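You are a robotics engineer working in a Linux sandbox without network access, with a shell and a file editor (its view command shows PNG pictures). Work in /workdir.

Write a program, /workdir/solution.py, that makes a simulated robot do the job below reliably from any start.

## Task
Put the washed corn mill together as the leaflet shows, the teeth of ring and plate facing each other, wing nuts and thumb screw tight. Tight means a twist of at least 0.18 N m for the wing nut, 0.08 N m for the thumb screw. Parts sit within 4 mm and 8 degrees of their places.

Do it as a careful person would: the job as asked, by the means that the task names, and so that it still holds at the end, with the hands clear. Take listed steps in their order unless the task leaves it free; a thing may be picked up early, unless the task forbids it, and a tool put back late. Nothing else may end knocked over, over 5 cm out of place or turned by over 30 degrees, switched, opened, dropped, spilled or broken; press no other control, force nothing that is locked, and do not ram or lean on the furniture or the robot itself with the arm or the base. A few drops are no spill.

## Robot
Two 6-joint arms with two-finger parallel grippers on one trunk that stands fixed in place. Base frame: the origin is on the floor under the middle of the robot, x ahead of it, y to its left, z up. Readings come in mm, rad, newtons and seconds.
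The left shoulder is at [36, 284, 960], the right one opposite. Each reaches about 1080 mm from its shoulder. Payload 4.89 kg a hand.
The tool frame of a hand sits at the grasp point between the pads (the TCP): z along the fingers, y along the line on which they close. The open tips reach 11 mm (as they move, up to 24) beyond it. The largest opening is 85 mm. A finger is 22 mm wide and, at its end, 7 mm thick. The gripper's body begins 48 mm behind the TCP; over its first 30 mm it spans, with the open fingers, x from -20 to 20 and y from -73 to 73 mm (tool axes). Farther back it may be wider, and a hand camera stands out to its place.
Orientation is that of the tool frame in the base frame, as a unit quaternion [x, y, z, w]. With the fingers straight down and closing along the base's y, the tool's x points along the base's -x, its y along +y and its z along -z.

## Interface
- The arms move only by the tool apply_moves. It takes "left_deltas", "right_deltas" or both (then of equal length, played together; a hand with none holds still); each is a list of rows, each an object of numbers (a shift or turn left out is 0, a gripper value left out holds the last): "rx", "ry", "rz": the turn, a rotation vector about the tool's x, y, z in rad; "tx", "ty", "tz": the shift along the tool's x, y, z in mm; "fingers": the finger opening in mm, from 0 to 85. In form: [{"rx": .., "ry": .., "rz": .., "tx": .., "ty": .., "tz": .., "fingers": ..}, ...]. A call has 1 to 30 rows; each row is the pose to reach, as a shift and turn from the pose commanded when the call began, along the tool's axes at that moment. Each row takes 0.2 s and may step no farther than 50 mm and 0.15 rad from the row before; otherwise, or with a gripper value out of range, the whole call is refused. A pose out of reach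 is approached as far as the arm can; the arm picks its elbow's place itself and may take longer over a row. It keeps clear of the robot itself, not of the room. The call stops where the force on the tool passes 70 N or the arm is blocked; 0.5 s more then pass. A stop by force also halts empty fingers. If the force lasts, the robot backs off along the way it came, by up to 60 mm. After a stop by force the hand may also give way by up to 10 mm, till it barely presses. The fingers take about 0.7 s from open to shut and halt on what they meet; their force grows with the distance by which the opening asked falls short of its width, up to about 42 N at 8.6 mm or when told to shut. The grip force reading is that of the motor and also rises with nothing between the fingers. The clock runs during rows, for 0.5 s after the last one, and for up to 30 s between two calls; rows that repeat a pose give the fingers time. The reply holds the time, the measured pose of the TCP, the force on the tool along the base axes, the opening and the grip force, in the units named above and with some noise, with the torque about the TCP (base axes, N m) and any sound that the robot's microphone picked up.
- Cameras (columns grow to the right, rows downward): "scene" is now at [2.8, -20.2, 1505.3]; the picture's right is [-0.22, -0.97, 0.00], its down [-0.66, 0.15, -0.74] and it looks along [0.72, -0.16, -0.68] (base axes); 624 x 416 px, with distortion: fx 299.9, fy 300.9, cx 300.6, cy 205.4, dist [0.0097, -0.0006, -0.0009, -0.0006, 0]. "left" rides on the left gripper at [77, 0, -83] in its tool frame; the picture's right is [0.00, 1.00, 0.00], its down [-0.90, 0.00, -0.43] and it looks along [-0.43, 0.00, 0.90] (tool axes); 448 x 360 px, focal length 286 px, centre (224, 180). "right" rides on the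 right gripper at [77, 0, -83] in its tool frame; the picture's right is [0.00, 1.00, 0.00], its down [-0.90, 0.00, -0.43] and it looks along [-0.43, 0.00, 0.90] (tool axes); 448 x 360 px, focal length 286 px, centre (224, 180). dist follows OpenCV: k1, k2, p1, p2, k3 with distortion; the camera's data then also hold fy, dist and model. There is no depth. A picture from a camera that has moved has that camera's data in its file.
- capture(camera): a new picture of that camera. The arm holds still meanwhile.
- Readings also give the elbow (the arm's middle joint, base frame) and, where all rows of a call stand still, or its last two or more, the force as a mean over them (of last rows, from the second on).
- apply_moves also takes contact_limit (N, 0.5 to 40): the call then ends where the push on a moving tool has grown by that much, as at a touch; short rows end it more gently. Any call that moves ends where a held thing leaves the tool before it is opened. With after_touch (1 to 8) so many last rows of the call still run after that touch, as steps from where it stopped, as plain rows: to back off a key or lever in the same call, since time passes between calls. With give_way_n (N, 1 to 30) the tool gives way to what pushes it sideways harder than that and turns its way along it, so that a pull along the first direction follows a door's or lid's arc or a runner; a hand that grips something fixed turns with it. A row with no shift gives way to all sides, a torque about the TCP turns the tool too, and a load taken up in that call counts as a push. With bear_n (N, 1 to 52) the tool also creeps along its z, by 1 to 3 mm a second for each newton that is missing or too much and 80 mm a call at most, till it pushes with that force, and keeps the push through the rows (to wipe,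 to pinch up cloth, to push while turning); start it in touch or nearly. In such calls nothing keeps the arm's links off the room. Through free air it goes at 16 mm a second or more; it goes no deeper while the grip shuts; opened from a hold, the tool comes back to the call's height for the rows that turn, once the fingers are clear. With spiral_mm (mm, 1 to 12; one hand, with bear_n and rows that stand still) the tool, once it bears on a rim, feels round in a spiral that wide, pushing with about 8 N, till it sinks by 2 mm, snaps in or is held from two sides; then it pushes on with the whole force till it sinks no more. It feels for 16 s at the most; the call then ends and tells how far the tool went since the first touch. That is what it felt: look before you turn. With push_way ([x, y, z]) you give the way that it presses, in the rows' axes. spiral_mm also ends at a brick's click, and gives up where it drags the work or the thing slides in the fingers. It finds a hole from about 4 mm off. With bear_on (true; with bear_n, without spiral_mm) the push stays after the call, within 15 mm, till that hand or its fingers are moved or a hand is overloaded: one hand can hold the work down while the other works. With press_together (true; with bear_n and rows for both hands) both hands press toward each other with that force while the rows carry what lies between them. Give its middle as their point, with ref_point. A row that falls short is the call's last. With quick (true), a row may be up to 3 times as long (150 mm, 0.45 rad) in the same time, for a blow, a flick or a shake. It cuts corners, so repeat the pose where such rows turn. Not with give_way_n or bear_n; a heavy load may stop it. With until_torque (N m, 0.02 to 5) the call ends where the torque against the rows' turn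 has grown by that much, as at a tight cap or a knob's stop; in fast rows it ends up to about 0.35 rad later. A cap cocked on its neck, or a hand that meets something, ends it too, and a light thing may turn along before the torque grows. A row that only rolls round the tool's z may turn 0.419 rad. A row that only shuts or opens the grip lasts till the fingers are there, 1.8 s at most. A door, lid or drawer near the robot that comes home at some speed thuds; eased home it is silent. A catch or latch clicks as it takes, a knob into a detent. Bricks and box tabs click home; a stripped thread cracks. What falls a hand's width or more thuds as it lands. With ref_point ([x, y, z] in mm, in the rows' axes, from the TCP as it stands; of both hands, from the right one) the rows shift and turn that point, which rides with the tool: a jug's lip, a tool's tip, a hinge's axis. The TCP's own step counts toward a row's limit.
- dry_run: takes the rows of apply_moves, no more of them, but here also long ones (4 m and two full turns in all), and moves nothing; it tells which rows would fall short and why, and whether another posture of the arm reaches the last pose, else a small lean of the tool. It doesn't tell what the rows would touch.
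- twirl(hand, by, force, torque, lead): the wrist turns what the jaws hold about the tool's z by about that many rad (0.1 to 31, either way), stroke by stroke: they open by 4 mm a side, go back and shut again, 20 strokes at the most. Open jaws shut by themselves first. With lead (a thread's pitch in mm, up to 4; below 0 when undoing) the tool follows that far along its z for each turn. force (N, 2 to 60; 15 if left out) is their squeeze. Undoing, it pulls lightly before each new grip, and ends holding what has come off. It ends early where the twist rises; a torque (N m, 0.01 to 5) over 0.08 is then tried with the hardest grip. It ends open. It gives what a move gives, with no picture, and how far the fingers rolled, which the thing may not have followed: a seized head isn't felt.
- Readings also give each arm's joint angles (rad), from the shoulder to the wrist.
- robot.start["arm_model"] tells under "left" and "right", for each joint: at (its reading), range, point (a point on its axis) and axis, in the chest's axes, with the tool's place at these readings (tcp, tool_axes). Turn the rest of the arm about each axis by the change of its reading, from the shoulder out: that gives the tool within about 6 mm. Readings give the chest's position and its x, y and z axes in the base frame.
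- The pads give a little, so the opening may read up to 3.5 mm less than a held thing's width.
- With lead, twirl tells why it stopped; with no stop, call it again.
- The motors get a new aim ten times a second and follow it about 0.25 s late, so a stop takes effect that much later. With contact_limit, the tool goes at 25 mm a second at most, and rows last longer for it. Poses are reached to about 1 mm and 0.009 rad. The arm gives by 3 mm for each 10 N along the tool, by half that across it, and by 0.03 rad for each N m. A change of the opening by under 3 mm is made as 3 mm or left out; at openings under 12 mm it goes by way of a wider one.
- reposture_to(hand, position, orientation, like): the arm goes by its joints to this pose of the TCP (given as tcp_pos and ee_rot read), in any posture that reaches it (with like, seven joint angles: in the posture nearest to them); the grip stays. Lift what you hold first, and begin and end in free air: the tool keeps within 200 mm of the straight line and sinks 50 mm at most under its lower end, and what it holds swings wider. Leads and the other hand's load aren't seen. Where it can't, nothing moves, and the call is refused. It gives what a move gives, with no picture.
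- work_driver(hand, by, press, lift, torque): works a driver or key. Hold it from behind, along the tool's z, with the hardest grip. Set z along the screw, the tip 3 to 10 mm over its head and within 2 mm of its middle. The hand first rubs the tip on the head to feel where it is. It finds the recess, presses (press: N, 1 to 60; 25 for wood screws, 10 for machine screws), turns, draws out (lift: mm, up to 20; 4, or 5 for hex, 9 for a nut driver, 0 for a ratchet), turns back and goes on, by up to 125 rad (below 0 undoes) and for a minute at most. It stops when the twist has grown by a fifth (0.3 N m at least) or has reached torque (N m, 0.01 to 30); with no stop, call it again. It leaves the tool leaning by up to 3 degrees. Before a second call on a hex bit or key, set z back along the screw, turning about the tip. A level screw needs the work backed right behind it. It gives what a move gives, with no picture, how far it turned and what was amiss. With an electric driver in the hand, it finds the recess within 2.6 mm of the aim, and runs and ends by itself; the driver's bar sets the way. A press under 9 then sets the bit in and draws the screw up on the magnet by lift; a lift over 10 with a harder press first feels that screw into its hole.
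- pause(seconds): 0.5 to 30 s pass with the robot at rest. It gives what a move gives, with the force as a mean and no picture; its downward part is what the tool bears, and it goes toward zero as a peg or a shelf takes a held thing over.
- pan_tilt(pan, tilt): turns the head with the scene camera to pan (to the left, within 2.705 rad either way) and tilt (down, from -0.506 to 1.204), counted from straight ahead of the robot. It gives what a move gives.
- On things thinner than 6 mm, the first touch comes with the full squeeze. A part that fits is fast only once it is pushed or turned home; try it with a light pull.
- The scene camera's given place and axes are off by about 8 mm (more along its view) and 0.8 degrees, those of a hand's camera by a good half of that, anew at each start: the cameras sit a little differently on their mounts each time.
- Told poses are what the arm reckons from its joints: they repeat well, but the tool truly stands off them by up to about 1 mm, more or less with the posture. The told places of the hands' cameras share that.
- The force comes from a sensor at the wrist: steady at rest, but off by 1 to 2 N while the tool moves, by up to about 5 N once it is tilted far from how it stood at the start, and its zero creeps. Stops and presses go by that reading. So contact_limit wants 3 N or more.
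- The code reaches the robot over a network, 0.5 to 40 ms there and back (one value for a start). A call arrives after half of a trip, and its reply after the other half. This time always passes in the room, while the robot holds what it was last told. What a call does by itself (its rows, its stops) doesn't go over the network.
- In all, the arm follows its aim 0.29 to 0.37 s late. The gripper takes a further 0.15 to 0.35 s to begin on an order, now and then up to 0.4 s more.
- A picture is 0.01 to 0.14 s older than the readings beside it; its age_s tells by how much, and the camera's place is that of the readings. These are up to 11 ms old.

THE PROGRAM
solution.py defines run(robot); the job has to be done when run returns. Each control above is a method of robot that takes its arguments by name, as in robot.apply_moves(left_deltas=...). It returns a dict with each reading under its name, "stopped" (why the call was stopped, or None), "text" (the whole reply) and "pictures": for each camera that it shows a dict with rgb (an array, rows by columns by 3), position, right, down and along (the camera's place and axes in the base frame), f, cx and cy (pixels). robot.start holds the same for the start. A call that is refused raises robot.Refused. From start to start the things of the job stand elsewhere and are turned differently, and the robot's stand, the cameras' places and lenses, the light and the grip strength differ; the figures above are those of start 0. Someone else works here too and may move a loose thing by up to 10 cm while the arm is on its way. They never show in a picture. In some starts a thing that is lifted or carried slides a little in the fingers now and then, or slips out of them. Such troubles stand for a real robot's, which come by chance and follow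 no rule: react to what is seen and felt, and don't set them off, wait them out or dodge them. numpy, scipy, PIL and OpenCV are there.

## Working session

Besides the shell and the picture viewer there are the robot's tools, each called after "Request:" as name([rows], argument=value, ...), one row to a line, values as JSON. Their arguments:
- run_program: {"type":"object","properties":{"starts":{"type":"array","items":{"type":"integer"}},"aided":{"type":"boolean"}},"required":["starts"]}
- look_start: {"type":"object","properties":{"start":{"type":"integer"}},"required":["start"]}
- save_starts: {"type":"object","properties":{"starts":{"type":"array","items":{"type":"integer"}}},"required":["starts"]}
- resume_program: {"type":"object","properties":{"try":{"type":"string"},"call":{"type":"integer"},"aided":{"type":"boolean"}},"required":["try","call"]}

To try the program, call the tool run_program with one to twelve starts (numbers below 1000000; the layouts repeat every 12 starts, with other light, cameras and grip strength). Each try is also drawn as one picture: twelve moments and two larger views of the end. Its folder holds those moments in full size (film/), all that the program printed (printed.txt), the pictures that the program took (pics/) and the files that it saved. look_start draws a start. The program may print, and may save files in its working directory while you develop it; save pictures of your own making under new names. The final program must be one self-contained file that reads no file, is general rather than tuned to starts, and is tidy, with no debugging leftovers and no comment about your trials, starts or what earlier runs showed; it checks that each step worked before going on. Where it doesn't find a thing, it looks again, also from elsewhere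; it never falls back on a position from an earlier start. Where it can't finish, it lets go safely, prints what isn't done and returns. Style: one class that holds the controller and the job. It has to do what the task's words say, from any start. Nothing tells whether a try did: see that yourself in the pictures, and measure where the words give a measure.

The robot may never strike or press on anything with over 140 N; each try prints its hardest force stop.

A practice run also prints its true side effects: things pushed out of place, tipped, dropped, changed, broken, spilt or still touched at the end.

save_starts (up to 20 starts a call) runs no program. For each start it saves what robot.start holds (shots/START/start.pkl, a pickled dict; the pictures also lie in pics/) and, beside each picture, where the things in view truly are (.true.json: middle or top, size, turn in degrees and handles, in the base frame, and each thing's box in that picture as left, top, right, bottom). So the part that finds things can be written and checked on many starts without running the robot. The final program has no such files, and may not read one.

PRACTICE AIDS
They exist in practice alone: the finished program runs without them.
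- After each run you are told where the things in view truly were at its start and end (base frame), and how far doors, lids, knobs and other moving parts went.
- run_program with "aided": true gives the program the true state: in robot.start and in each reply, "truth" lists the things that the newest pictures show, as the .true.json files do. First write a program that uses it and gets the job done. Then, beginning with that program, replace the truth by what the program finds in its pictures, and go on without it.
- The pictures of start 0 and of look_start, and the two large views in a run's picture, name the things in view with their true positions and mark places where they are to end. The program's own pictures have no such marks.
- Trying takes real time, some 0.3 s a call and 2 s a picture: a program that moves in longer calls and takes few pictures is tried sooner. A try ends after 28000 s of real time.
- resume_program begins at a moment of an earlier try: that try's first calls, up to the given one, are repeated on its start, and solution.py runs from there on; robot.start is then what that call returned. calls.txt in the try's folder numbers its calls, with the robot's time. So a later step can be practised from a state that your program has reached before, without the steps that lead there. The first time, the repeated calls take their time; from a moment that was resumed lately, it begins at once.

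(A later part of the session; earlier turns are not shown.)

```bash
cd /workdir && cat src/d_vision.py
```

```text
# ---------------------------------------------------------------------------------------- vision

LIKE_ENOUGH = 0.17


def make_view(data):
    """A picture without distortion, with its camera."""
    matrix = np.array([[data["f"], 0, data["cx"] - 0.5],
                       [0, data.get("fy", data["f"]), data["cy"] - 0.5], [0, 0, 1]])
    rgb = np.asarray(data["rgb"], np.float32)
    if data.get("dist") is not None:
        rgb = cv2.undistort(rgb, matrix, np.asarray(data["dist"], float))
    axes = Rotation.from_matrix(np.c_[data["right"], data["down"], data["along"]]).as_matrix()
    return SimpleNamespace(image=cv2.GaussianBlur(rgb, (0, 0), 0.6), matrix=matrix,
                           pose=pose(axes, data["position"]), hand=None)


def pixels_of(view, seen):
    """The pixels of points that are given in the camera's frame."""
    seen = seen @ view.matrix.T
    return seen[..., :2] / np.maximum(seen[..., 2:], 1.0)


def project(view, points):
    return pixels_of(view, (points - view.pose[:3, 3]) @ view.pose[:3, :3])


def rays_of(view, pixels):
    """Unit rays through pixels, in the camera's frame."""
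    return unit(np.insert(np.asarray(pixels, float), 2, 1, axis=-1) @ np.linalg.inv(view.matrix).T)


def on_level(view, pixels, height):
    rays = rays_of(view, pixels) @ view.pose[:3, :3].T
    return view.pose[:3, 3] + rays * (height - view.pose[2, 3]) / np.minimum(rays[..., 2:], -1e-3)


def in_picture(view, pixels, border=3):
    size = np.array(view.image.shape[1::-1])
    return np.all((pixels > border) & (pixels < size - 1 - border), axis=-1)


def sample(image, pixels):
    """An image's values at an array (rows by columns by 2) of pixels."""
    return cv2.remap(image, pixels.astype(np.float32), None, cv2.INTER_LINEAR,
                     borderMode=cv2.BORDER_REPLICATE)


def behind_fingers(view, seen):
    """Which points, given in a hand camera's frame, its own fingers hide."""
    points, eye = apply(view.mount, seen), view.mount[:3, 3]
    hidden = np.zeros(len(seen), bool)
    for finger in finger_poses(view.opening):
        local = inverse(finger)
        hidden |= hidden_by(FINGER, apply(local, eye), apply(local, points))
    return hidden


def outline(view, shape, seen_at, blockers=(), most=400):
    """The visible edges of a solid at a pose in the camera's frame: points, tangents, lengths."""
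    eye = inverse(seen_at)[:3, 3]
    facing = np.einsum("ijk,ik->ij", shape.normals, eye - shape.points) > 0
    index = np.nonzero((facing[:, 0] != facing[:, 1]) | (shape.sharp & facing[:, 0]) | shape.rim)[0]
    index = index[in_picture(view, pixels_of(view, apply(seen_at, shape.points[index])))]
    stride = len(index) // (2 * most) + 1
    index = index[::stride]
    index = index[~hidden_by(shape, eye, shape.points[index])]
    seen = apply(seen_at, shape.points[index])
    hidden = behind_fingers(view, seen) if view.hand else seen[:, 2] < 0
    for blocker, where in blockers:
        local = inverse(where) @ view.pose
        hidden |= hidden_by(blocker, local[:3, 3], apply(local, seen))
    index, seen = index[~hidden], seen[~hidden]
    pixels = pixels_of(view, seen)
    along = pixels_of(view, seen + shape.tangents[index] @ seen_at[:3, :3].T) - pixels
    return SimpleNamespace(points=shape.points[index], pixels=pixels,
                           normals=unit(along)[:, ::-1] * (1, -1),
                           lengths=norm(along) * shape.lengths[index] * stride)


def edges_across(view, marks, reach):
    """For each outline point: the offsets of the picture's edges across it, and their strengths."""
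    offsets = np.arange(-np.ceil(reach) - 2, np.ceil(reach) + 3)
    profile = sample(view.image, marks.pixels[:, None] + offsets[:, None] * marks.normals[:, None])
    change, colour = profile[:, 2:] - profile[:, :-2], profile[:, 2:] + profile[:, :-2] + 40
    brighter = np.einsum("ijk,ijk->ij", change, unit(colour))
    slope = np.sqrt(np.maximum(9 * norm(change) ** 2 - 8 * brighter ** 2, 1e-6))
    before, peak, after = slope[:, :-2], slope[:, 1:-1], slope[:, 2:]
    is_peak = (peak >= before) & (peak > after)
    between = 0.5 * (before - after) / np.where(is_peak, before - 2 * peak + after, -np.inf)
    contrast = (2 * peak / norm(colour[:, 1:-1])) ** 2
    return offsets[2:-2] + between, is_peak * contrast / (contrast + 0.16 ** 2)


def edge_support(view, marks, spread=0.8):
    """For each outline point: how well the picture shows an edge there, from 0 to 1."""
    if not len(marks.points):
        return np.zeros(0)
    offsets, strengths = edges_across(view, marks, 2.5 * spread)
    return (strengths * np.exp(-0.5 * (offsets / spread) ** 2)).max(axis=1)


def support(shape, where, views, blockers=()):
    """The share of a solid's outline that pictures show as edges."""
    shown = whole = 0.0
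    for view in views:
        marks = outline(view, shape, inverse(view.pose) @ where, blockers)
        shown += edge_support(view, marks) @ marks.lengths
        whole += marks.lengths.sum()
    return shown / (whole + 10)


def fit_edges(sightings, doubt, spreads, start=0.0):
    """Adjusts parameters until outlines lie on the pictures' edges.

    A sighting is a view, a solid, a function from the parameters to the solid's pose in the
    camera's frame, and the things that may hide it. The parameters are zero, give or take
    their doubt. The search narrows through the spreads (pixels).
    """
    doubt = np.asarray(doubt, float)
    scaled = start / doubt
    for spread in spreads:
        rows = []
        for view, shape, place, blockers in sightings:
            marks = outline(view, shape, place(scaled * doubt), blockers)
            if len(marks.points) < 5:
                continue
            nudged = [pixels_of(view, apply(place((scaled + nudge) * doubt), marks.points))
                      for nudge in 1e-3 * np.eye(len(doubt))]
            slopes = np.einsum("pij,ij->ip", nudged - marks.pixels, marks.normals) / 1e-3
            rows.append((slopes, marks.lengths, *edges_across(view, marks, 2.5 * spread + 1)))
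        if not rows:
            break
        slopes, lengths, offsets, strengths = map(np.concatenate, zip(*rows))
        step = np.zeros(len(doubt))
        for _ in range(8):
            misses = offsets - (slopes @ step)[:, None]
            odds = strengths ** 2 * np.exp(-0.5 * (misses / spread) ** 2)
            odds *= (lengths / (odds.sum(axis=1) + 0.1) / (8 * spread ** 2))[:, None]
            step = np.linalg.solve(slopes.T * odds.sum(axis=1) @ slopes + np.eye(len(doubt)),
                                   slopes.T @ (odds * offsets).sum(axis=1) - scaled)
        scaled += step
    return scaled * doubt


def grid_of(*ranges):
    return np.stack(np.meshgrid(*ranges, indexing="ij"), axis=-1)


def find_bench(view, cell=6.0):
    """Matches the pattern of the pale boards on the table. Gives its likeness and the bench."""
    floor = grid_of(np.arange(0, 1700, cell), np.arange(-1400, 1400, cell), [TABLE_TOP + 8])[:, :, 0]
    pixels = project(view, floor)
    red, green, blue = np.log(sample(view.image, pixels) + 8).transpose(2, 0, 1)
    pine = np.minimum(green - blue, 0.6) + green - red + 0.15 * green
    pine = np.clip(pine - cv2.GaussianBlur(pine, (0, 0), 40 / cell), -0.1, 0.1) / 0.1
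    pine *= in_picture(view, pixels)
    steps = np.arange(-70, 71) * cell
    around, best = grid_of(steps, steps), (-1, None)
    low, high = np.transpose(FLOORS, (2, 0, 1))[:, :, :2]
    for yaw in np.arange(-80, 81, 2) * DEG:
        local = around @ spin(2, yaw)[:2, :2]
        beyond = box_distance(local[:, :, None], low, high).min(axis=2)
        pattern = (np.abs(beyond) < 24) * -np.sign(beyond).astype(np.float32)
        likeness = cv2.matchTemplate(pine, pattern, cv2.TM_CCORR) / np.abs(pattern).sum()
        row, column = np.unravel_index(likeness.argmax(), likeness.shape)
        if likeness.max() > best[0]:
            best = likeness.max(), pose(spin(2, yaw), floor[row + 70, column + 70] - 8 * Z)
    return best


def find_leaflet(views, bench):
    """The pose of the mill's leaflet in the bench frame: where its frame is white against dark."""
    along, up = np.linspace(-195, 195, 14), np.linspace(15, 280, 8)
    rim = np.array([(0, y, z) for y in along for z in (0, 297)]
                   + [(0, y, z) for y in (-210, 210) for z in up])
    inward = 7 * (np.sign(np.clip(rim, (0, -200, 10), (0, 200, 290)) - rim))
    feet = grid_of(np.arange(80, 380, 6), np.arange(-420, -100, 6), [0]).reshape(-1, 1, 3)
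    whites, best = [np.log(view.image.min(axis=2) + 8) for view in views], (-np.inf, None)
    for yaw in np.arange(-34, 35, 2) * DEG:
        leaning = turn(yaw * Z) @ turn(LEAFLET_LEAN * Y)
        edges = [apply(bench, feet + apply(leaning, edge)) for edge in (rim + inward, rim - inward)]
        contrast = 0.0
        for view, white in zip(views, whites):
            inside, outside = (project(view, edge) for edge in edges)
            step = np.clip(sample(white, inside) - sample(white, outside), -0.3, 0.3)
            contrast = contrast + (step * in_picture(view, inside)).mean(axis=1)
        if contrast.max() > best[0]:
            best = contrast.max(), shift(feet[contrast.argmax(), 0]) @ leaning
    return best[1]


def cover(view, corner_sets, grow=0):
    """The mask of the pixels that convex bodies, given by their corners, take up."""
    mask = np.zeros(view.image.shape[:2], np.uint8)
    for corners in corner_sets:
        seen = apply(inverse(view.pose), corners)
        if seen[:, 2].max() > 20:
            pixels = np.clip(pixels_of(view, np.maximum(seen, (-np.inf, -np.inf, 20))), -9e3, 9e3)
            cv2.fillConvexPoly(mask, cv2.convexHull(pixels.round().astype(np.int32)), 1)
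    return cv2.dilate(mask, np.ones((2 * grow + 1,) * 2, np.uint8)) > 0


def bodies(shape, where):
    return [apply(where, piece.corners) for piece in shape.pieces]


def read_paints(view, bench, room):
    """Notes in a view where loose parts can show, and how much each pixel looks like a paint."""
    tiles = grid_of(np.arange(-276, 200, 100), np.arange(-532, 400, 100), [0]).reshape(-1, 1, 3)
    hiding = [apply(inverse(local), corners_of(low[None], high[None]))
              for local, low, high in list(zip(*room))[2:6]]
    hiding += [p.corners for p in MILL.pieces + STANDS.pieces if p.middle[2] > 25 or p.paint != "pine"]
    fingers = [c for finger in finger_poses(view.opening) for c in bodies(FINGER, view.tool @ finger)]
    view.free = cover(view, apply(bench, tiles + BOX_CORNERS * (100, 100, 0)))
    view.free &= ~cover(view, [apply(bench, corners) for corners in hiding] + fingers, 2)
    red, green, blue = np.log(view.image + 6).transpose(2, 0, 1)
    ruddy, golden = red - green, green - blue
    wood = view.free & (red - blue > 0.15) & (green > 3.7) & (ruddy < 0.5)
    wood_ruddy, wood_golden, wood_light = (
        [np.median(channel[wood]) for channel in (ruddy, golden, green)] if wood.sum() > 2000
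        else (0.25, 0.3, 4.7))
    yellow = golden - ruddy - min(wood_golden - wood_ruddy, 0.17)
    grey = (0.55 * (wood_ruddy + wood_golden) - ruddy - golden) / 0.1
    glint = np.minimum((0.4 * wood_ruddy - ruddy) / 0.04, (yellow - 0.1) / 0.06)
    paints = {"steel": np.minimum(grey, (golden + 0.25) / 0.1),
              "iron": np.maximum(grey, np.minimum((wood_light - 0.7 - green) / 0.2, grey + 2.5)),
              "nylon": np.minimum(grey, (green - wood_light + 0.1) / 0.2),
              "brass": np.maximum((yellow - 0.33) / 0.1, glint),
              "red": np.minimum((ruddy - wood_ruddy - 0.14) / 0.08, (-yellow - 0.05) / 0.06),
              "blue": (-0.2 - golden) / 0.15}
    view.paints = {paint: np.clip(0.5 + 0.5 * value, 0, 1).astype(np.float32)
                   for paint, value in paints.items()}


def evidence(view, kind):
    """Per pixel: 1 where it has one of a part's paints, -1 where not, 0 where that can't be told."""
    painted = np.max([view.paints[paint] for paint in kind.paints], axis=0)
    return (2 * painted - 1) * view.free


def likely_spots(kind, views, bench, count):
    """The places in the work area where most of a part's main paint shows."""
    (near, right), (far, left) = WORK_AREA
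    floor = apply(bench, grid_of(np.arange(near, far, 3), np.arange(right, left, 3),
                                 [min(kind.shape.radius, 50) * 0.4])[:, :, 0])
    total, weights = 0.0, 0.2
    for view in views:
        pixels = project(view, floor)
        weight = sample(view.free.astype(np.float32), pixels) * in_picture(view, pixels)
        weight *= unit(view.pose[:3, 3] - floor)[..., 2] ** 4
        total, weights = total + weight * sample(view.paints[kind.paint], pixels), weights + weight
    heat, spots = cv2.GaussianBlur(total / weights, (0, 0), kind.shape.radius / 9), []
    while len(spots) < count and heat.max() > 0.06:
        spots.append(floor[np.unravel_index(heat.argmax(), heat.shape)])
        heat[norm(floor - spots[-1]) < min(1.3 * kind.shape.radius, 55)] = 0
    return spots


def best_views(views, spot, radius, count=3):
    """Near, steep and unhindered views of a spot that differ in their direction."""
    around = spot + grid_of(*[np.linspace(-0.7, 0.7, 5) * radius] * 2, [0])[:, :, 0]
    sights, worth = unit([view.pose[:3, 3] - spot for view in views]), []
    for view, sight in zip(views, sights):
        pixels = project(view, around)
        shown = np.mean(sample(view.free.astype(np.float32), pixels) * in_picture(view, pixels))
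        worth.append(shown ** 2 * sight[2] / norm(view.pose[:3, 3] - spot) ** 2 * (shown > 0.35))
    worth, chosen = np.array(worth), []
    while len(chosen) < count and worth.max() > 0:
        chosen.append(views[worth.argmax()])
        worth *= np.minimum(norm(sights - sights[worth.argmax()]), 0.5)
    return chosen


def floor_under(bench, points):
    """The height of the table or board under each point."""
    low, high = np.transpose(FLOORS, (2, 0, 1))
    over = box_distance(apply(inverse(bench), points)[..., None, :2], low[:, :2], high[:, :2]) < 0
    return bench[2, 3] + (over * high[:, 2]).max(axis=-1)


def set_on_floor(kind, where, bench):
    points = apply(where, kind.points)
    return shift((floor_under(bench, points) - points[:, 2]).max() * Z) @ where


def resting(kind, up, yaw, spot, bench):
    """A part's pose as it lies at a spot with one of its directions pointing up."""
    where = shift(spot) @ turn(yaw * Z) @ turn(swing(up, Z)) @ shift(-kind.shape.middle)
    return set_on_floor(kind, where, bench)


def difference(kind, a, b):
    """How far a part's rim moves from one pose to another, turns that don't show left aside."""
    middle = kind.shape.middle
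    axes = slice(2, 3) if kind.round else slice(0, 3)
    turned = min(norm(((a @ twin)[:3, axes] - b[:3, axes]).T).max() for twin in kind.twins)
    return norm(apply(a, middle) - apply(b, middle)) + turned * kind.shape.radius


def guesses(kind, spot, views, bench, count):
    """Resting poses near a spot whose silhouettes best cover the part's paints."""
    cell, half = kind.cell, int(1.3 * kind.shape.radius / kind.cell)
    steps = np.arange(-half - half // 2, half + half // 2 + 1) * cell
    floor = spot + grid_of(steps, steps, [0])[:, :, 0]
    patches = []
    for view in views:
        pixels = project(view, floor)
        soft = cv2.GaussianBlur(evidence(view, kind), (0, 0), 0.4 * cell)
        patches.append((sample(soft, pixels) + 0.4) * in_picture(view, pixels))
    found = []
    for up in kind.rests:
        yaws = 1 if kind.round and abs(up[2]) > 0.99 else 60 if kind.shape.radius > 65 else 24
        for yaw in np.arange(yaws) * 2 * np.pi / yaws:
            where, covered = resting(kind, up, yaw, spot, bench), 0.0
            for view, patch in zip(views, patches):
                eye = view.pose[:3, 3]
                rays = apply(where, kind.points) - eye
                cells = (eye - spot + rays * (spot[2] - eye[2]) / rays[:, 2:])[:, :2] / cell
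                silhouette = np.zeros((2 * half + 1,) * 2, np.float32)
                silhouette[tuple(np.clip(cells + half + 0.5, 0, 2 * half).astype(int).T)] = 1
                covered = covered + cv2.matchTemplate(patch, silhouette, cv2.TM_CCORR)
            row, column = np.unravel_index(covered.argmax(), covered.shape)
            found.append((covered.max(), up, yaw, floor[row + half, column + half]))
    chosen = []
    for covered, *lie in sorted(found, key=lambda item: -item[0]):
        where = resting(kind, *lie, bench)
        if covered <= 0 or len(chosen) == count:
            break
        if all(difference(kind, where, known) > 0.33 * kind.shape.radius for known in chosen):
            chosen.append(where)
    return chosen


def fit_pose(shape, where, views, doubt, spreads, blockers=(), axes=None):
    """Adjusts a solid's pose to pictures. The doubt is along and about the given axes."""
    pivot = pose(axes, apply(where, shape.middle))
    rest = inverse(pivot) @ where

    def place(x, view):
        return inverse(view.pose) @ pivot @ small_move(x) @ rest

    sightings = [(view, shape, partial(place, view=view), blockers) for view in views]
    return pivot @ small_move(fit_edges(sightings, doubt, spreads)) @ rest


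def stripes(kind, where, view):
    """How plainly the face of ring or plate that is turned to a camera shows teeth, 0 to 1."""
    front = apply(inverse(where), view.pose[:3, 3])[2] > 0
    angles = np.arange(192) * 2 * np.pi / 192
    circle = np.c_[24.5 * np.cos(angles), 24.5 * np.sin(angles), np.full(192, 6.6 * front)]
    light = np.log(sample(view.image, project(view, apply(where, circle))[None])[0, :, 1] + 20)
    waves = np.abs((np.diff(light, append=light[0]) * np.exp(24j * angles)).reshape(6, -1).mean(axis=1))
    return float(np.clip(np.median(waves) / 0.03 - 0.3, 0, 1))


def likeness(kind, where, views, blockers=()):
    """How well a part at a pose explains pictures, by edges, paint and teeth."""
    middle = apply(where, kind.shape.middle)
    shared, total, teeth = 0.0, 1.0, []
    for view in views:
        scale = view.matrix[0, 0] / norm(view.pose[:3, 3] - middle)
        own = np.zeros(view.free.shape, np.uint8)
        pixels = project(view, apply(where, skin(kind.shape)))
        own[tuple(pixels[in_picture(view, pixels)].round().astype(int).T[::-1])] = 1
        own = cv2.morphologyEx(own, cv2.MORPH_CLOSE, np.ones((5, 5), np.uint8))
        around = cv2.dilate(own, np.ones((2 * int(10 * scale) + 1,) * 2, np.uint8)) * view.free > 0
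        painted, own = (evidence(view, kind)[around] + 1) / 2, own[around] > 0
        shared, total = shared + 2 * painted[own].sum(), total + own.sum() + painted.sum()
        facing = unit(view.pose[:3, 3] - middle) @ where[:3, 2] * kind.teeth
        if abs(facing) > 0.4:
            teeth.append(abs(stripes(kind, where, view) - (facing < 0)))
    return (support(kind.shape, where, views, blockers) * shared / total
            * (0.5 + 0.5 * np.mean(teeth) if teeth else 1))


def recognise(kind, spot, views, bench, blockers, count=4, hunches=()):
    """The likeness and the pose of a part that is supposed to lie at a spot."""
    views, best = best_views(views, spot, kind.shape.radius), (0.0, None)
    for where in list(hunches) + guesses(kind, spot, views, bench, count) if views else ():
        lean = min(0.15, 4 / kind.shape.radius)
        spreads = (3, 2, 1.2, 0.8) if kind.shape.radius < 25 else (5, 3, 2, 1.2, 0.8)
        where = fit_pose(kind.shape, where, views, (4, 4, 2, lean, lean, 0.2), spreads, blockers)
        best = max(best, (likeness(kind, where, views, blockers), where), key=lambda item: item[0])
    return best
```

```bash
cd /workdir && cat src/f_looking.py src/g_planning.py
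```

```text
    def look(self, hand, target, toward, distance, slack=0.35, size=999.0):
        """A picture of a point from about a direction, or None if the hand cannot get there."""
        joints = self.viewpoint(hand, target, toward, distance, slack, size)
        if joints is None:
            return None
        self.take_turn(hand)
        if not self.travel(hand, joints):
            return None
        if self.opening(hand) < OPEN - 5:
            self.set_fingers(hand, OPEN)
        return self.picture(hand)

    def nearest_hands(self, point, hands):
        return sorted(hands, key=lambda hand: norm(apply(MIRROR[hand], ARM_BASE) - point))

    def take_turn(self, hand):
        """Folds the other arm away so that this one has the table to itself."""
        if effort(self.joints(other(hand)), FOLDED) > 0.2 and not self.travel(other(hand), FOLDED):
            raise Setback(f"the {other(hand)} arm cannot get out of the way")

    def placed(self, without=None):
        """The solids on the bench with their poses."""
        return [(MILL, self.bench), (STANDS, self.bench)] + [
            (part.kind.shape, part.pose) for part in self.parts
            if part is not without and part.pose is not None]

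    def map_obstacles(self, without=None):
        self.cloud = cKDTree(np.vstack([apply(where, skin(shape))
                                        for shape, where in self.placed(without)]))

    def find_mill(self):
        """Finds the bench with the head camera and confirms it with a hand camera."""
        for hand in HANDS:
            self.travel(hand, FOLDED)
            self.set_fingers(hand, OPEN)
        pan = self.state["head pan, tilt"][0]
        for glance in (0, 0.5, -0.5, 1.0, -1.0):
            self.state = self.robot.pan_tilt(pan=pan + glance, tilt=0.7)
            scene = make_view(self.robot.capture(camera="scene")["pictures"]["scene"])
            score, self.bench = find_bench(scene)
            if score < 0.25:
                continue
            self.room = room_boxes(find_leaflet([scene], self.bench))
            self.map_obstacles()
            target = apply(self.bench, (-110, 0, 0))
            hand = self.nearest_hands(target, HANDS)[0]
            view = self.look(hand, target, self.bench[:3, :3] @ direction(2.6, 0.3), 430)
            if view is not None:
                score, self.bench = find_bench(view)
                if score > 0.25:
                    self.map_obstacles()
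                    return view
            self.travel(hand, FOLDED)
        raise Setback("the mill is nowhere to be seen")

    def calibrate(self, views, spreads):
        """Fits the bench and the mounts of the hand cameras to pictures of the mill."""
        def mount(x, hand):
            return self.told_mount[hand] @ small_move(x[6 + 6 * HANDS.index(hand):][:6])

        def place(x, view):
            return inverse(view.tool @ mount(x, view.hand)) @ level @ small_move(x[:6])

        level = pose(spin(2, turn_of(self.bench)[2]), (*self.bench[:2, 3], TABLE_TOP))
        start = np.concatenate([six_of(inverse(level) @ self.bench)] + [
            six_of(inverse(self.told_mount[hand]) @ self.mount[hand]) for hand in HANDS])
        sightings = [(view, shape, partial(place, view=view), ())
                     for view in views for shape in (MILL, STANDS)]
        x = fit_edges(sightings, [10, 10, 1, 1e-4, 1e-4, 0.02] + [3, 3, 6, 0.01, 0.01, 0.01] * 2,
                      spreads, start)
        self.bench = level @ small_move(x[:6])
        self.mount = {hand: mount(x, hand) for hand in HANDS}
        for view in views:
            view.mount = self.mount[view.hand]
            view.pose = view.tool @ view.mount

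    def study_mill(self, hand, views):
        """Looks at the mill from all round to calibrate a hand's camera; adds to the views."""
        target, side = apply(self.bench, (0, -20, 120)), 1 if hand == "left" else -1
        for azimuth, lean in ((30, 15), (65, 55), (5, 62), (-50, 50)):
            toward = self.bench[:3, :3] @ direction(np.pi - side * azimuth * DEG, lean * DEG)
            view = self.look(hand, target, toward, 250)
            if view is not None:
                views.append(view)
        own = [view for view in views if view.hand == hand]
        if len(own) >= 3:
            self.calibrate(views, (8, 6, 4, 3, 2, 1.5, 1, 0.7, 0.7))
            self.map_obstacles()
            print(hand, np.array([support(MILL, self.bench, [v]) for v in own]), six_of(self.bench), six_of(inverse(self.told_mount[hand]) @ self.mount[hand]) * [1, 1, 1, 57, 57, 57])  #DBG
            if support(MILL, self.bench, own) > 0.3:
                self.hands.append(hand)

    def scan(self, targets, toward=Z):
        """Pictures from above of points of the bench, each by the nearest hand."""
        views = []
        for hand in sorted(self.hands, key=lambda hand: -effort(self.joints(hand), FOLDED)):
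            views += [self.look(hand, target, toward, 310, slack=0.6)
                      for target in apply(self.bench, targets)
                      if self.nearest_hands(target, self.hands)[0] == hand]
        return [view for view in views if view is not None]

    def get_bearings(self):
        views = [self.find_mill()]
        for hand in self.nearest_hands(self.bench[:3, 3], HANDS):
            self.study_mill(hand, views)
        if not self.hands:
            raise Setback("no hand camera shows the mill clearly")
        self.room = room_boxes(find_leaflet(views, self.bench))
        self.find_in(views + self.scan(SCAN_POINTS))

    def sort_out(self, views, without=None):
        """Prepares views for a search by masking what is known."""
        for view in views:
            read_paints(view, self.bench, self.room)
            view.free &= ~cover(view, [body for item in self.placed(without)[2:]
                                       for body in bodies(*item)], 2)

    def find_in(self, views):
        """Looks in pictures for all parts whose place is not known."""
        self.sort_out(views)
        missing = [part for part in self.parts if part.pose is None]
        for part in sorted(missing, key=lambda part: SEARCH_ORDER.index(part.kind.name)):
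            kind, found = part.kind, [(0.0, None)]
            if kind.name in STANDS_HOLD:
                where = self.bench @ STANDS_HOLD[kind.name]
                found = [recognise(kind, apply(where, kind.shape.middle), views, self.bench,
                                   self.placed()[:2], 0, [where])]
            if found[0][0] < LIKE_ENOUGH:
                count = {"brass": 5, "steel": 4}.get(kind.paint, 3)
                found += [recognise(kind, spot, views, self.bench, self.placed()[:1])
                          for spot in likely_spots(kind, views, self.bench, count)]
            score, where = max(found, key=lambda item: item[0])
            print("found", kind.name, np.array([f[0] for f in found]), err(self, kind, where))  #DBG
            if score > LIKE_ENOUGH:
                part.pose = where
                for view in views:
                    view.free &= ~cover(view, bodies(kind.shape, where), 2)

    def search(self, part, near):
        """Scans the bench for a part, outward from a point, then again from other sides."""
        near = apply(inverse(self.bench), near) * (1, 1, 0)
        targets = [near] + sorted(SCAN_POINTS, key=lambda point: norm(point - near))
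        for toward in (Z, direction(2.0, 0.6), direction(-2.0, 0.6)):
            for first in range(0, len(targets), 2):
                self.find_in(self.scan(targets[first:first + 2], self.bench[:3, :3] @ toward))
                if part.pose is not None:
                    return
        raise Setback(f"the {part.kind.name} is nowhere to be seen")

    def close_views(self, part):
        """Two near pictures of a part from different sides."""
        kind, middle = part.kind, apply(part.pose, part.kind.shape.middle)
        upright = abs(part.pose[2, 2]) > 0.9
        axis = self.bench[:3, 0] if upright else part.pose[:3, 2]
        azimuth = np.arctan2(axis[1], axis[0]) + np.pi / 2 * (upright or not kind.teeth)
        views = []
        for toward in (direction(azimuth + half, 0.7 if kind.teeth else 0.5) for half in (0, np.pi)):
            for hand in self.nearest_hands(middle, self.hands):
                view = self.look(hand, middle, toward, 235, slack=1.2, size=kind.shape.radius)
                if view is not None:
                    views.append(view)
                    break
        return views

    def neighbours(self, part, point, reach=90):
        return [(shape, where) for shape, where in self.placed(part)
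                if norm(apply(where, shape.middle) - point) < shape.radius + reach]

    def examine(self, part):
        """Measures a loose part's pose from close by, and searches for it if it is gone."""
        kind, spot = part.kind, self.bench[:3, 3]
        for _ in range(4):
            if part.pose is None:
                self.search(part, spot)
            spot = apply(part.pose, kind.shape.middle)
            self.map_obstacles()
            views = self.close_views(part)
            self.sort_out(views, part)
            hunches = [part.pose, turn(np.pi * Z, spot) @ part.pose]
            score, where = recognise(kind, spot, views, self.bench, self.neighbours(part, spot), 3, hunches)
            print("examined", kind.name, len(views), round(score, 2), err(self, kind, where))  #DBG
            [show(view, [(kind.shape, where)]) for view in views if where is not None]  #DBG
            part.pose = where if score > LIKE_ENOUGH else None
            if part.pose is None:
                self.find_in(views)
            elif norm(apply(where, kind.shape.middle) - spot) < 25:
                grounded = set_on_floor(kind, where, self.bench)
                part.pose = grounded if grounded[2, 3] > where[2, 3] - 2 else where
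                return
        raise Setback(f"the {kind.name} cannot be made out")

    # ------------------------------------------------------------------------------- planning

    def seat_of(self, part):
        """A part's seat and the direction out of it."""
        base = self.bench if part.on is None else part.on.pose
        return base @ part.seat, base[:3, :3] @ part.out

    def seat_site(self, part):
        seat, out = self.seat_of(part)
        return site_for(part.kind, alike(part.kind, seat, part.tight > 0), part.clear * out,
                        (52 if part.tight else 100) * DEG)

    def lying_site(self, kind, where, any_yaw=False):
        out = 18 * Z - 2 * self.bench[:3, 0]
        if kind.name == "crank" and difference(kind, where, self.bench @ STANDS_HOLD["crank"]) < 30:
            out = -38 * self.bench[:3, 1]
        poses = alike(kind, self.as_gripped(kind, where))
        if any_yaw and not (kind.round and abs(where[2, 2]) > 0.99):
            middle = apply(where, kind.shape.middle)
            poses = [turn(yaw * Z, middle) @ there for there in poses[:24:12 if kind.round else 1]
                     for yaw in np.arange(18) * 20 * DEG]
        return site_for(kind, poses, out)

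    def as_gripped(self, kind, where):
        """A nut or screw that lies askew is taken as if it lay level, a little off the table."""
        if not lies_low(kind, where):
            return where
        where = turn(swing(where[:3, 0], where[:3, 0] * (1, 1, 0)), apply(where, 6 * Z)) @ where
        return shift(1.5 * Z) @ set_on_floor(kind, where, self.bench)

    def posture_at(self, hand, side, tool):
        joints = joints_for(hand, tool, side)
        clear = joints is not None and self.arm_is_clear(hand, *arm_chain(hand, joints), margin=2)
        return joints if clear else None

    def way_out(self, hand, side, tool, opening, least, load=None, left=None, onward=Z):
        """Tool poses that lead from a pose into free air, with a load or away from a part that is
        left there (both as points in the tool frame). The hand keeps the least distance."""
        boxes = hand_boxes(opening, opening)

        def posture(offset):
            there = shift(offset) @ tool
            joints = self.posture_at(hand, side, there)
            if joints is None or self.hand_clearance(there, boxes, least) < least:
                return None
            if load is not None and self.points_clearance(apply(there, load), 4) < 4:
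                return None
            if left is not None and gap_to(boxes, left - offset @ tool[:3, :3]) < 1.5:
                return None
            return joints

        homeward = unit((apply(MIRROR[hand], ARM_BASE) - tool[:3, 3]) * (1, 1, 0))
        back = -tool[:3, 2]
        level = unit(back * (1, 1, 0) + 0.01 * homeward)
        up = Z + 0.2 * homeward * (joints_for(hand, tool, side)[2] < 0.7)
        for first in (0 * Z, 30 * back, 25 * onward, 80 * back, 60 * unit(homeward + Z),
                      60 * level + 8 * Z, 130 * level + 16 * Z):
            count = int(norm(first) / 8)
            if any(posture(first * (n + 1) / count) is None for n in range(count)):
                continue
            for rise in np.r_[0:40:8, 40:260:16]:
                joints = posture(first + rise * up)
                if joints is None:
                    break
                if self.may_travel(hand, joints, opening, load, TRAVEL_MARGIN + 5) and (
                        left is None
                        or gap_to(boxes, left - (first + rise * up) @ tool[:3, :3]) > TRAVEL_MARGIN + 5):
                    return [shift(first) @ tool, shift(first + rise * up) @ tool]
        return None

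    def check_visit(self, site, index):
        """Checks a visit in stages of rising expense, and yields what each adds to its cost."""
        hand, grasp, side = HANDS[index[0]], site.kind.grasps[index[1]], (1, -1)[index[2]]
        tool, width = site.tools[index[1::2]], grasp.grip.width
        joints = joints_for(hand, tool, side)
        yield np.inf if joints is None else strain(joints)
        if index[1::2] not in site.clearances:
            site.clearances[index[1::2]] = self.hand_clearance(
                tool, hand_boxes(width, width + ROOM_TO_OPEN), 6.0)
        clearance = site.clearances[index[1::2]]
        yield np.inf if clearance < 0.5 else 6 / (clearance + 1) - 6 / 7
        least, boxes = min(clearance, 3.0) - 0.3, hand_boxes(width, width)
        freed = shift(site.out) @ tool
        for there in [tool] + line(tool, freed, 10):
            if (self.posture_at(hand, side, there) is None
                    or self.hand_clearance(there, boxes, least) < least):
                yield np.inf
        points = apply(grasp.held, site.kind.coarse)
        loaded = self.way_out(hand, side, freed, width, least, load=points, onward=unit(site.out))
        empty = loaded and self.way_out(hand, side, tool, width + ROOM_TO_OPEN, least, left=points)
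        if not empty:
            yield np.inf
        site.visits[index] = SimpleNamespace(hand=hand, side=side, grasp=grasp, tool=tool, pose=site.poses[index[3]],
                                             loaded=[freed] + loaded, empty=empty, clearance=clearance)
        yield 0.0

    def plan_carry(self, source, target, limit=np.inf):
        """The cheapest pair of visits, with one hand and one grasp, to two sites."""
        kind = source.kind
        own = np.array([[grasp.cost if hand in self.hands else np.inf for grasp in kind.grasps]
                        for hand in HANDS])
        total = own + source.costs.min(axis=(2, 3)) + target.costs.min(axis=(2, 3))
        while total.min() < limit:
            choice = np.unravel_index(total.argmin(), total.shape)
            if not is_sound(kind, kind.grasps[choice[1]]):
                total[choice] = np.inf
                continue
            best = [(site, choice + np.unravel_index(site.costs[choice].argmin(), site.costs.shape[2:]))
                    for site in (target, source)]
            waiting = [(site, index) for site, index in best if index not in site.visits]
            if not waiting:
                put, take = (site.visits[index] for site, index in best)
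                return SimpleNamespace(take=take, put=put, cost=total[choice])
            site, index = min(waiting, key=lambda item: item[0].checks.get(item[1], (0,))[0])
            stage, check = site.checks.get(index) or (0, self.check_visit(site, index))
            site.checks[index] = stage + 1, check
            site.costs[index] += next(check)
            total[choice] = own[choice] + source.costs[choice].min() + target.costs[choice].min()
        return None

    def free_spots(self, kind, count=3):
        """Places on the bare table that the hands reach well and that lie far from everything."""
        spots = apply(self.bench, grid_of(np.arange(-150, 11, 10), np.arange(-440, 311, 10), [0]).reshape(-1, 3))
        kept_free = [self.cloud.data] + [self.sweep_of(part) for part in self.parts
                                         if part.kind.name == "crank"]
        points = np.vstack(kept_free)
        near, near_tall = (cKDTree(points[points[:, 2] > self.bench[2, 3] + height, :2]).query(spots[:, :2])[0]
                           for height in (0, 25))
        far = np.max([norm(spots - apply(MIRROR[hand], ARM_BASE)) for hand in self.hands], axis=0)
        worth = np.where(near > kind.shape.radius + 8,
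                         np.minimum(near, 70) + np.minimum(near_tall, 130) - 0.25 * far, -np.inf)
        chosen = []
        while len(chosen) < count and np.isfinite(worth.max()):
            chosen.append(spots[worth.argmax()])
            worth[norm(spots - chosen[-1]) < 130] = -np.inf
        return chosen

    def sweep_of(self, part):
        """Points that a part passes on its way into its seat."""
        seat, out = self.seat_of(part)
        return np.vstack([apply(seat, part.kind.coarse) + gap * out for gap in np.linspace(0, part.clear, 4)])

    def plan_stopover(self, part, source, target):
        """A carry to a free spot of the table, from where the part can go on to the target."""
        kind, spots = part.kind, self.free_spots(part.kind)
        ups = [twin[:3, :3].T @ part.pose[2, :3] for twin in kind.twins]

        def tipping(up):
            return min(abs(np.arccos(up[2]) - np.arccos(np.clip(now[2], -1, 1))) if kind.round
                       else angle_between(up, now) for now in ups)

        for spot, up in itertools.product(spots, kind.rests[:kind.handy]):
            t=time.process_time()  #DBG
            anyhow = self.lying_site(kind, resting(kind, up, 0, spot, self.bench), any_yaw=True)
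            onward = self.plan_carry(anyhow, target)
            plan = onward and self.plan_carry(source, self.lying_site(kind, onward.take.pose))
            if onward and not plan and tipping(up) > 0.5:
                plan = self.plan_carry(source, anyhow)
            print("  stopover", apply(inverse(self.bench), spot).round(), up, "onward", tellp(onward), "first", tellp(plan), round(time.process_time()-t))  #DBG
            if plan:
                return plan
        for up, spot in itertools.product(sorted(kind.rests, key=lambda up: tipping(up) < 0.5), spots):
            plan = self.plan_carry(source, self.lying_site(kind, resting(kind, up, 0, spot, self.bench), True))
            if plan:
                return plan
        return None
```

```bash
cd /workdir && cat src/h_handling.py w/build.py w/dev.py w/t4.py w/t6.py w/t7.py w/sv.py w/ed.py
```

```text
    # ------------------------------------------------------------------------------- handling

    def follow(self, hand, waypoints, step=20.0, **options):
        tools = [tool for a, b in itertools.pairwise([self.aim[hand]] + waypoints)
                 for tool in line(a, b, step)]
        return self.send(hand, tools, **options)

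    def go_to(self, visit, tool):
        self.take_turn(visit.hand)
        if not self.travel(visit.hand, joints_for(visit.hand, tool, visit.side)):
            raise Setback("the arm did not get through")

    def take(self, part, visit):
        """Picks a part up. Gives its pose in the tool frame."""
        hand, kind, width = visit.hand, part.kind, visit.grasp.grip.width
        self.map_obstacles()
        self.set_fingers(hand, width + ROOM_TO_OPEN)
        self.go_to(visit, visit.empty[-1])
        way = [tool for a, b in itertools.pairwise([visit.tool] + visit.empty) for tool in line(a, b, 15)]
        near = [tool for tool in way if norm((tool - visit.tool)[:3, 3]) < 40]
        self.follow(hand, way[:len(near) - 2:-1])
        view = self.picture(hand)
        blockers = self.neighbours(part, visit.tool[:3, 3])
        seen = fit_pose(kind.shape, part.pose, [view], (1.2, 1.2, 0.3, 0.003, 0.003, 0.5 / kind.shape.radius),
                        (4, 3, 2, 1.2, 0.8), blockers)
        shown = support(kind.shape, seen, [view], blockers)
        correction = seen @ inverse(part.pose)
        print("  pre-grasp", round(shown, 2), (seen - part.pose)[:3, 3], turn_of(correction) / DEG)  #DBG
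        show(view, [(kind.shape, seen)], blockers)  #DBG
        tool = correction @ visit.tool
        if lies_low(kind, seen):
            tips = apply(tool, corners_of(*hand_boxes(width, width)))
            tool = shift(-min((tips[:, 2] - floor_under(self.bench, tips)).min() - 0.6, 3) * Z) @ tool
        self.follow(hand, [correction @ there for there in near[-2::-1]] + [tool], contact_limit=12)
        print("  at grasp", six_of(inverse(tool) @ self.tool(hand)), self.force(hand))  #DBG
        self.set_fingers(hand, 0)
        print("  closed", width, self.opening(hand), self.state[hand + "_gripper_force"], self.force(hand))  #DBG
        held = inverse(self.tool(hand)) @ seen
        self.load[hand] = apply(held, kind.coarse)
        self.map_obstacles(part)
        self.follow(hand, [correction @ visit.loaded[0]] + visit.loaded[1:], step=12)
        print("  lifted", self.opening(hand), self.force(hand), self.torque(hand))  #DBG
        return held

    def in_hand(self, kind, held, view):
        """A held part's pose in the tool frame as a picture shows it, and how well it does."""
        where = fit_pose(kind.shape, view.tool @ held, [view], (1.5, 1.0, 1.5, 0.02, 0.05, 0.03),
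                         (6, 4, 3, 2, 1.2, 0.8), axes=view.tool[:3, :3])
        return inverse(view.tool) @ where, support(kind.shape, where, [view])

    def drift(self, view, blockers):
        """The shift between where the mill is reckoned to be and where a near picture shows it."""
        fixed = [(MILL, self.bench)] + [(part.kind.shape, part.pose) for part in self.parts if part.fitted]

        def place(x, where):
            return inverse(view.pose) @ shift(x) @ where

        sightings = [(view, shape, partial(place, where=where),
                      blockers + [item for item in fixed if item[1] is not where]) for shape, where in fixed]
        return shift(fit_edges(sightings, (0.8, 0.8, 0.8), (3, 2, 1.2, 0.8)))

    def line_up(self, part, hand, held, goal):
        """Looks at a held part before its goal. Gives the tool pose that puts it there, and the
        part's pose in the tool frame."""
        view = self.picture(hand)
        before = held  #DBG
        held, shown = self.in_hand(part.kind, held, view)
        drift = self.drift(view, [(part.kind.shape, view.tool @ held)])
        print("  in hand", round(shown, 2), (held - before)[:3, 3], turn_of(held @ inverse(before)) / DEG, "drift", drift[:3, 3], err(self, part.kind, view.tool @ held))  #DBG
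        show(view, [(part.kind.shape, view.tool @ held), (MILL, drift @ self.bench)] + [(p.kind.shape, drift @ p.pose) for p in self.parts if p.fitted], True)  #DBG
        return nearest_alike(part, drift @ goal, view.tool @ held) @ inverse(held), held

    def put(self, part, visit, held):
        """Carries a held part to its seat and pushes it home."""
        hand, (seat, out) = visit.hand, self.seat_of(part)
        self.go_to(visit, visit.loaded[-1])
        self.follow(hand, visit.loaded[-2::-1])
        tool, held = self.line_up(part, hand, held, seat)
        if part.clear > part.guided + 15:
            self.follow(hand, [shift(gap * out) @ tool for gap in (part.clear, part.guided + 8)], contact_limit=6)
            tool, held = self.line_up(part, hand, held, seat)
        self.slide(hand, shift((part.guided + 4) * out) @ tool)
        print("  before", (self.tool(hand) - tool)[:3, 3], self.force(hand), "plan diff", six_of(inverse(visit.tool) @ tool))  #DBG
        self.follow(hand, [shift(-3 * out) @ tool], step=2.5, contact_limit=6)
        print("  pushed", (self.tool(hand) - tool)[:3, 3], self.force(hand))  #DBG
        return tool, held

    def let_go(self, part, visit, held):
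        hand = visit.hand
        part.pose = self.tool(hand) @ held
        self.set_fingers(hand, visit.grasp.grip.width + ROOM_TO_OPEN)
        self.load[hand] = None
        self.map_obstacles()
        offset = self.aim[hand] @ inverse(visit.tool)
        self.follow(hand, [offset @ visit.empty[0], visit.empty[1]], step=12)

    def inspect(self, part):
        views = self.close_views(part)
        blockers = self.neighbours(part, part.pose[:3, 3])
        for view in views:
            view.pose = inverse(self.drift(view, [(part.kind.shape, part.pose)])) @ view.pose
        lean = 1.5 / part.kind.shape.radius
        part.pose = fit_pose(part.kind.shape, part.pose, views, (2, 2, 2, lean, lean, lean), (3, 2, 1.2, 0.8), blockers)
        seat = self.seat_of(part)[0]
        print("  inspect", round(support(part.kind.shape, part.pose, views, blockers), 2), (part.pose - seat)[:3, 3] @ self.bench[:3, :3], turn_of(part.pose @ inverse(nearest_alike(part, seat, part.pose))) / DEG, err(self, part.kind, part.pose))  #DBG
        for view in views:  #DBG
            show(view, [(part.kind.shape, part.pose)], blockers)  #DBG

    def lay_down(self, part, visit, held):
        """Carries a held part to a place on the table and sets it down."""
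        hand = visit.hand
        self.go_to(visit, visit.loaded[-1])
        self.follow(hand, visit.loaded[-2::-1])
        held, shown = self.in_hand(part.kind, held, self.picture(hand))
        tool = set_on_floor(part.kind, visit.tool @ held, self.bench) @ inverse(held)
        self.follow(hand, [shift(4 * Z) @ tool], step=8)
        self.follow(hand, [shift(-3 * Z) @ tool], step=1, contact_limit=4)
        print("  laid", round(shown, 2), (self.tool(hand) - tool)[:3, 3], self.force(hand))  #DBG
        self.let_go(part, visit, held)

    def fetch(self, part):
        for _ in range(4):
            self.examine(part)
            self.map_obstacles(part)
            source, target = self.lying_site(part.kind, part.pose), self.seat_site(part)
            plan = self.plan_carry(source, target)
            print("  plan", tellp(plan))  #DBG
            if plan:
                return plan.put, self.take(part, plan.take)
            plan = self.plan_stopover(part, source, target)
            if plan is None:
                break
            self.lay_down(part, plan.put, self.take(part, plan.take))
        raise Setback(f"there is no way to take hold of the {part.kind.name}")

    def fit(self, part):
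        visit, held = self.fetch(part)
        tool, held = self.put(part, visit, held)
        self.let_go(part, visit, held)
        self.inspect(part)
        part.fitted = True
import sys,glob
# build.py driver [run call]
s=''.join(open(f).read() for f in sorted(glob.glob('/workdir/src/*.py')))+open('/workdir/w/dev.py').read()
if len(sys.argv)>2:
    d=glob.glob(f'/workdir/runs/{sys.argv[2]}*')[0]; s+='CK=%r\nCKN=%s\n'%(open(f'{d}/ck{sys.argv[3]}.pkl','rb').read(),sys.argv[3])
open('/workdir/solution.py','w').write(s+open(f'/workdir/w/{sys.argv[1]}.py').read())


# ================= development harness (not part of the final program)
import pickle, time, traceback
np.set_printoptions(precision=2,suppress=True,linewidth=160)
W_BENCH=shift((880,-30.5,740.3))
def true_world(robot):
    t=[t for t in robot.start['truth'] if t['name']=='crank'][0]
    R=turn(Z*(t['yaw']+90)*DEG); return shift(np.array(t['centre'])-apply(R,[925,-359,830]))@R
class Tap:
    def __init__(s,r): s.r=r; s.start=r.start; s.Refused=r.Refused; s.n=0; s.log=[]; s.state=r.start; s.tag=''; s.truth=r.start.get('truth')
    def __getattr__(s,name):
        def call(**kw):
            out=getattr(s.r,name)(**kw); s.n+=1
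            if out.get('truth'): s.truth=out['truth']
            if name=='capture':
                s.log.append(dict(n=s.n,cam=kw['camera'],tag=s.tag,truth=out.get('truth'),data={k:v for k,v in out['pictures'][kw['camera']].items() if k!='rgb'},state={k:v for k,v in s.state.items() if k not in('pictures','text','truth')}))
            elif 'clock' in out: s.state=out
            if out.get('stopped') or any(w in out['text'] for w in('out of reach','leant','sound','heard')):
                print(f'[{s.n}]',name,'|'.join(l for l in out['text'].split('\n') if not l.startswith(('left_','right_','chest','head','clock','left joints','right joints','stops so','hardest'))))
            return out
        return call
def dump(m,tap):
    pickle.dump(tap.log,open('log.pkl','wb')); pickle.dump(dict(told=m.told_mount,mount=m.mount,bench=m.bench,hands=m.hands),open('cal.pkl','wb'))
NAME={'auger':'feed auger','ring':'grinding ring','plate':'grinding plate','collar':'brass collar','spacer':'nylon spacer','lid':'wooden hopper lid','cup':'small enamel cup'}
def err(m,kind,W):
    if W is None: return ''
    c=apply(W,kind.shape.middle); s='at %s up %s'%(apply(inverse(m.bench),c).round(1),W[2,:3].round(2))
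    tr=[np.array(t['centre']) for t in m.robot.truth or [] if t['name']==NAME.get(kind.name,kind.name)]
    return s+(' err %s'%min((c-t for t in tr),key=norm).round(1) if tr else '')
def tell(v):
    z=v.tool[:3,2]; return 'lean%d az%d s%d c%.1f'%(np.arccos(-z[2])/DEG,np.arctan2(-z[1],-z[0])/DEG,v.side,v.clearance)
def tellp(pl):
    if pl is None: return 'NONE'
    g=pl.take.grasp; a=apply(g.held,g.grip.at)
    return '%s %.1f w%d ox%.0f d%.1f | %s | %s'%(pl.take.hand[0],pl.cost,g.grip.width,a[0],tip_reach(g.grip.width)-a[2],tell(pl.take),tell(pl.put))
SHOWN=[0]
def show(v,items,blockers=()):
    im=cv2.resize((255*(v.image[...,::-1]/255.)**0.7).astype(np.uint8),None,fx=2,fy=2,interpolation=cv2.INTER_CUBIC)
    for i,(sh,T) in enumerate(items):
        bl=[x for j,x in enumerate(items) if j!=i] if blockers is True else blockers
        for p in (outline(v,sh,inverse(v.pose)@T,bl,most=300).pixels+0.5)*2-0.5: cv2.circle(im,tuple((p*16).astype(int)),10,(0,255,0) if i==0 else (255,0,255),-1,cv2.LINE_AA,4)
    c=np.clip((project(v,apply(items[0][1],items[0][0].middle))*2).astype(int),(200,200),(696,520))
    SHOWN[0]+=1; cv2.imwrite('v%03d_%d_%d.jpg'%(SHOWN[0],*c),im)
def checkpoint(m,**extra):
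    n=m.robot.n; print('== checkpoint',n,'clock',m.state['clock'],'cpu %.0f'%time.process_time(),'pic',SHOWN[0])
    pickle.dump(dict(told=m.told_mount,mount=m.mount,bench=m.bench,hands=m.hands,room=m.room,aim=m.aim,load=m.load,extra=extra,
        parts=[{k:v for k,v in vars(p).items() if k in('pose','fitted')} for p in m.parts]),open(f'ck{n}.pkl','wb'))
def restore(m,f):
    d=pickle.loads(f); m.told_mount,m.mount,m.bench,m.hands,m.room,m.aim,m.load=[d[k] for k in('told','mount','bench','hands','room','aim','load')]
    for p,q in zip(m.parts,d['parts']): vars(p).update(q)
    m.map_obstacles(); return d['extra']
CK=None
def begin(robot):
    global print
    import builtins,re
    log=open('log.txt','w')
    def print(*a,**k): log.write(re.sub(r' +',' ',' '.join(map(str,a))).replace('[ ','[').replace(' ]',']')+'\n'); log.flush()
    tap=Tap(robot)
    if CK is not None:
        d=dict(f=1,cx=1,cy=1,rgb=np.zeros((4,4,3)),right=X,down=Y,along=Z,position=X)
        tap.start=dict(robot.start,pictures=dict(left=d,right=d))
        if 'left_tcp_pos' not in tap.start: tap.start=dict(tap.pause(seconds=0.5),pictures=dict(left=d,right=d))
        tap.n+=CKN
    m=MillAssembler(tap); m.extra=restore(m,CK) if CK is not None else None
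    return m

def run(robot):
    m=begin(robot)
    try:
        if CK is None: m.get_bearings(); checkpoint(m)
        for p in m.parts[:5]:
            if not p.fitted: m.fit(p); checkpoint(m)
    except Exception: print(traceback.format_exc())
    dump(m,m.robot)

def run(robot):
    m=begin(robot); e=m.extra; visit=e['visit']; h=visit.hand; held=e['held']; b=m.parts[6]; seat=m.seat_of(b)[0]
    def tr(): return [(x['centre'],x['yaw']) for x in m.robot.truth or [] if x['name']=='wing nut' and x['centre'][2]>800]
    def rep(t): print(t,(m.tool(h)-T)[:3,3].round(1),'j6 %.2f'%m.joints(h)[5],m.force(h),'%.3f'%(m.torque(h)@-T[:3,2]),m.opening(h))
    def pic():
        v=m.picture(h); show(v,[(b.kind.shape,b.pose)]); print(tr())
    try:
        m.let_go(b,visit,held); b.pose=shift(7*Z)@seat@turn(Z*113*DEG); m.map_obstacles()
        z=-direction(np.pi*.9,12*DEG); c=seat[:3,3]+(7+9)*Z+(0.4,-0.5,0)+z*(1,1,0)*5
        opts=[frame(z,s*b.pose[:3,1],c-tip_reach(18)*z) for s in(1,-1)]
        print([joints_for(h,T) for T in opts]); T=max(opts,key=lambda T:joints_for(h,T)[5])
        m.travel(h,joints_for(h,shift(60*Z)@T)); m.slide(h,T,10); pic(); rep('down')
        R=np.pi+30*DEG
        for k in range(18):
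            m.set_fingers(h,18); n=10 if k<11 else 24
            ok=m.send(h,[T@turn(Z*R*(i+1)/n) for i in range(n)],until_torque=0.12); rep('turned %d'%k)
            if k%3==0 or not ok: pic()
            if k==11: checkpoint(m,T=T,visit=visit,held=held)
            if not ok: break
            m.set_fingers(h,44); T=shift(-.5*Z)@T; m.send(h,[T@turn(Z*R*(1-(i+1)/10)) for i in range(10)])
        checkpoint(m,T=T,visit=visit,held=held)
        for k in range(14):
            g=m.aim[h]@turn(Z*.04); m.send(h,[g,g]); rep('more')
            if m.torque(h)@-T[:3,2]>0.6: break
        pic()
    except Exception: print(traceback.format_exc())

def run(robot):
    m=begin(robot); e=m.extra; visit=e['visit']; h=visit.hand; T=e['T']; b=m.parts[6]; seat=m.seat_of(b)[0]
    def tr(): return [(x['centre'],x['yaw']) for x in m.robot.truth or [] if x['name']=='wing nut' and x['centre'][2]>800]
    def rep(t): print(t,(m.tool(h)-T)[:3,3].round(1),'j6 %.1f'%(m.joints(h)[5]/DEG),m.force(h),'%.3f'%(m.torque(h)@-T[:3,2]),m.opening(h),m.state[h+'_gripper_force'],tr())
    try:
        m.set_fingers(h,44); m.picture(h); rep('open'); print([x for x in m.robot.truth if x['name']=='wing nut'])
        T=shift(5*Z)@m.aim[h]@turn(Z*-32*DEG); m.slide(h,T); m.set_fingers(h,0); v=m.picture(h); show(v,[(b.kind.shape,b.pose)]); rep('closed')
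        for k in range(26):
            g=m.aim[h]@turn(Z*.04); m.send(h,[g,g]); m.picture(h); rep('more')
            if m.torque(h)@-T[:3,2]>0.7: break
        m.set_fingers(h,30); m.picture(h); rep('open')
    except Exception: print(traceback.format_exc())
import sys,glob,cv2,os
sys.path.insert(0,'/workdir/w'); from mont import mont
d=glob.glob(f'/workdir/runs/{sys.argv[1]}*')[0]; ims=[]; h=sys.argv[3] if len(sys.argv)>3 else '200'; cols=int(sys.argv[4]) if len(sys.argv)>4 else 4
ids=[i for a in sys.argv[2].split(',') for i in range(int(a.split('-')[0]),int(a.split('-')[-1])+1)]
for i in ids:
    for f in glob.glob(d+'/v%03d_*.jpg'%i):
        im=cv2.imread(f); x,y=map(int,os.path.basename(f)[:-4].split('_')[1:])
        if h!='full': H=int(h); im=im[max(y-H,0):y+H,max(x-H,0):x+H]
        w=1280//cols; im=cv2.resize(im,(w,w*im.shape[0]//im.shape[1]),interpolation=cv2.INTER_AREA); cv2.putText(im,str(i),(3,14),0,0.5,(0,255,255)); ims.append(im)
mont(ims,'/workdir/w/a.png',cols)
def sub(f,a,b,count=1):
    f=f if '/' in f else __import__('glob').glob(f'/workdir/src/{f}*')[0]
    s=open(f).read(); assert a in s,('not found',a[:60]); assert count!=1 or s.count(a)==1,('ambiguous',a[:60])
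    open(f,'w').write(s.replace(a,b))
def cut(f,a,b,new=''):
    """replace from the start of a up to the start of b"""
    f=f if '/' in f else __import__('glob').glob(f'/workdir/src/{f}*')[0]
    s=open(f).read(); i=s.index(a); j=s.index(b,i+1) if b else len(s)
    open(f,'w').write(s[:i]+new+s[j:]); return s[i:j]
```

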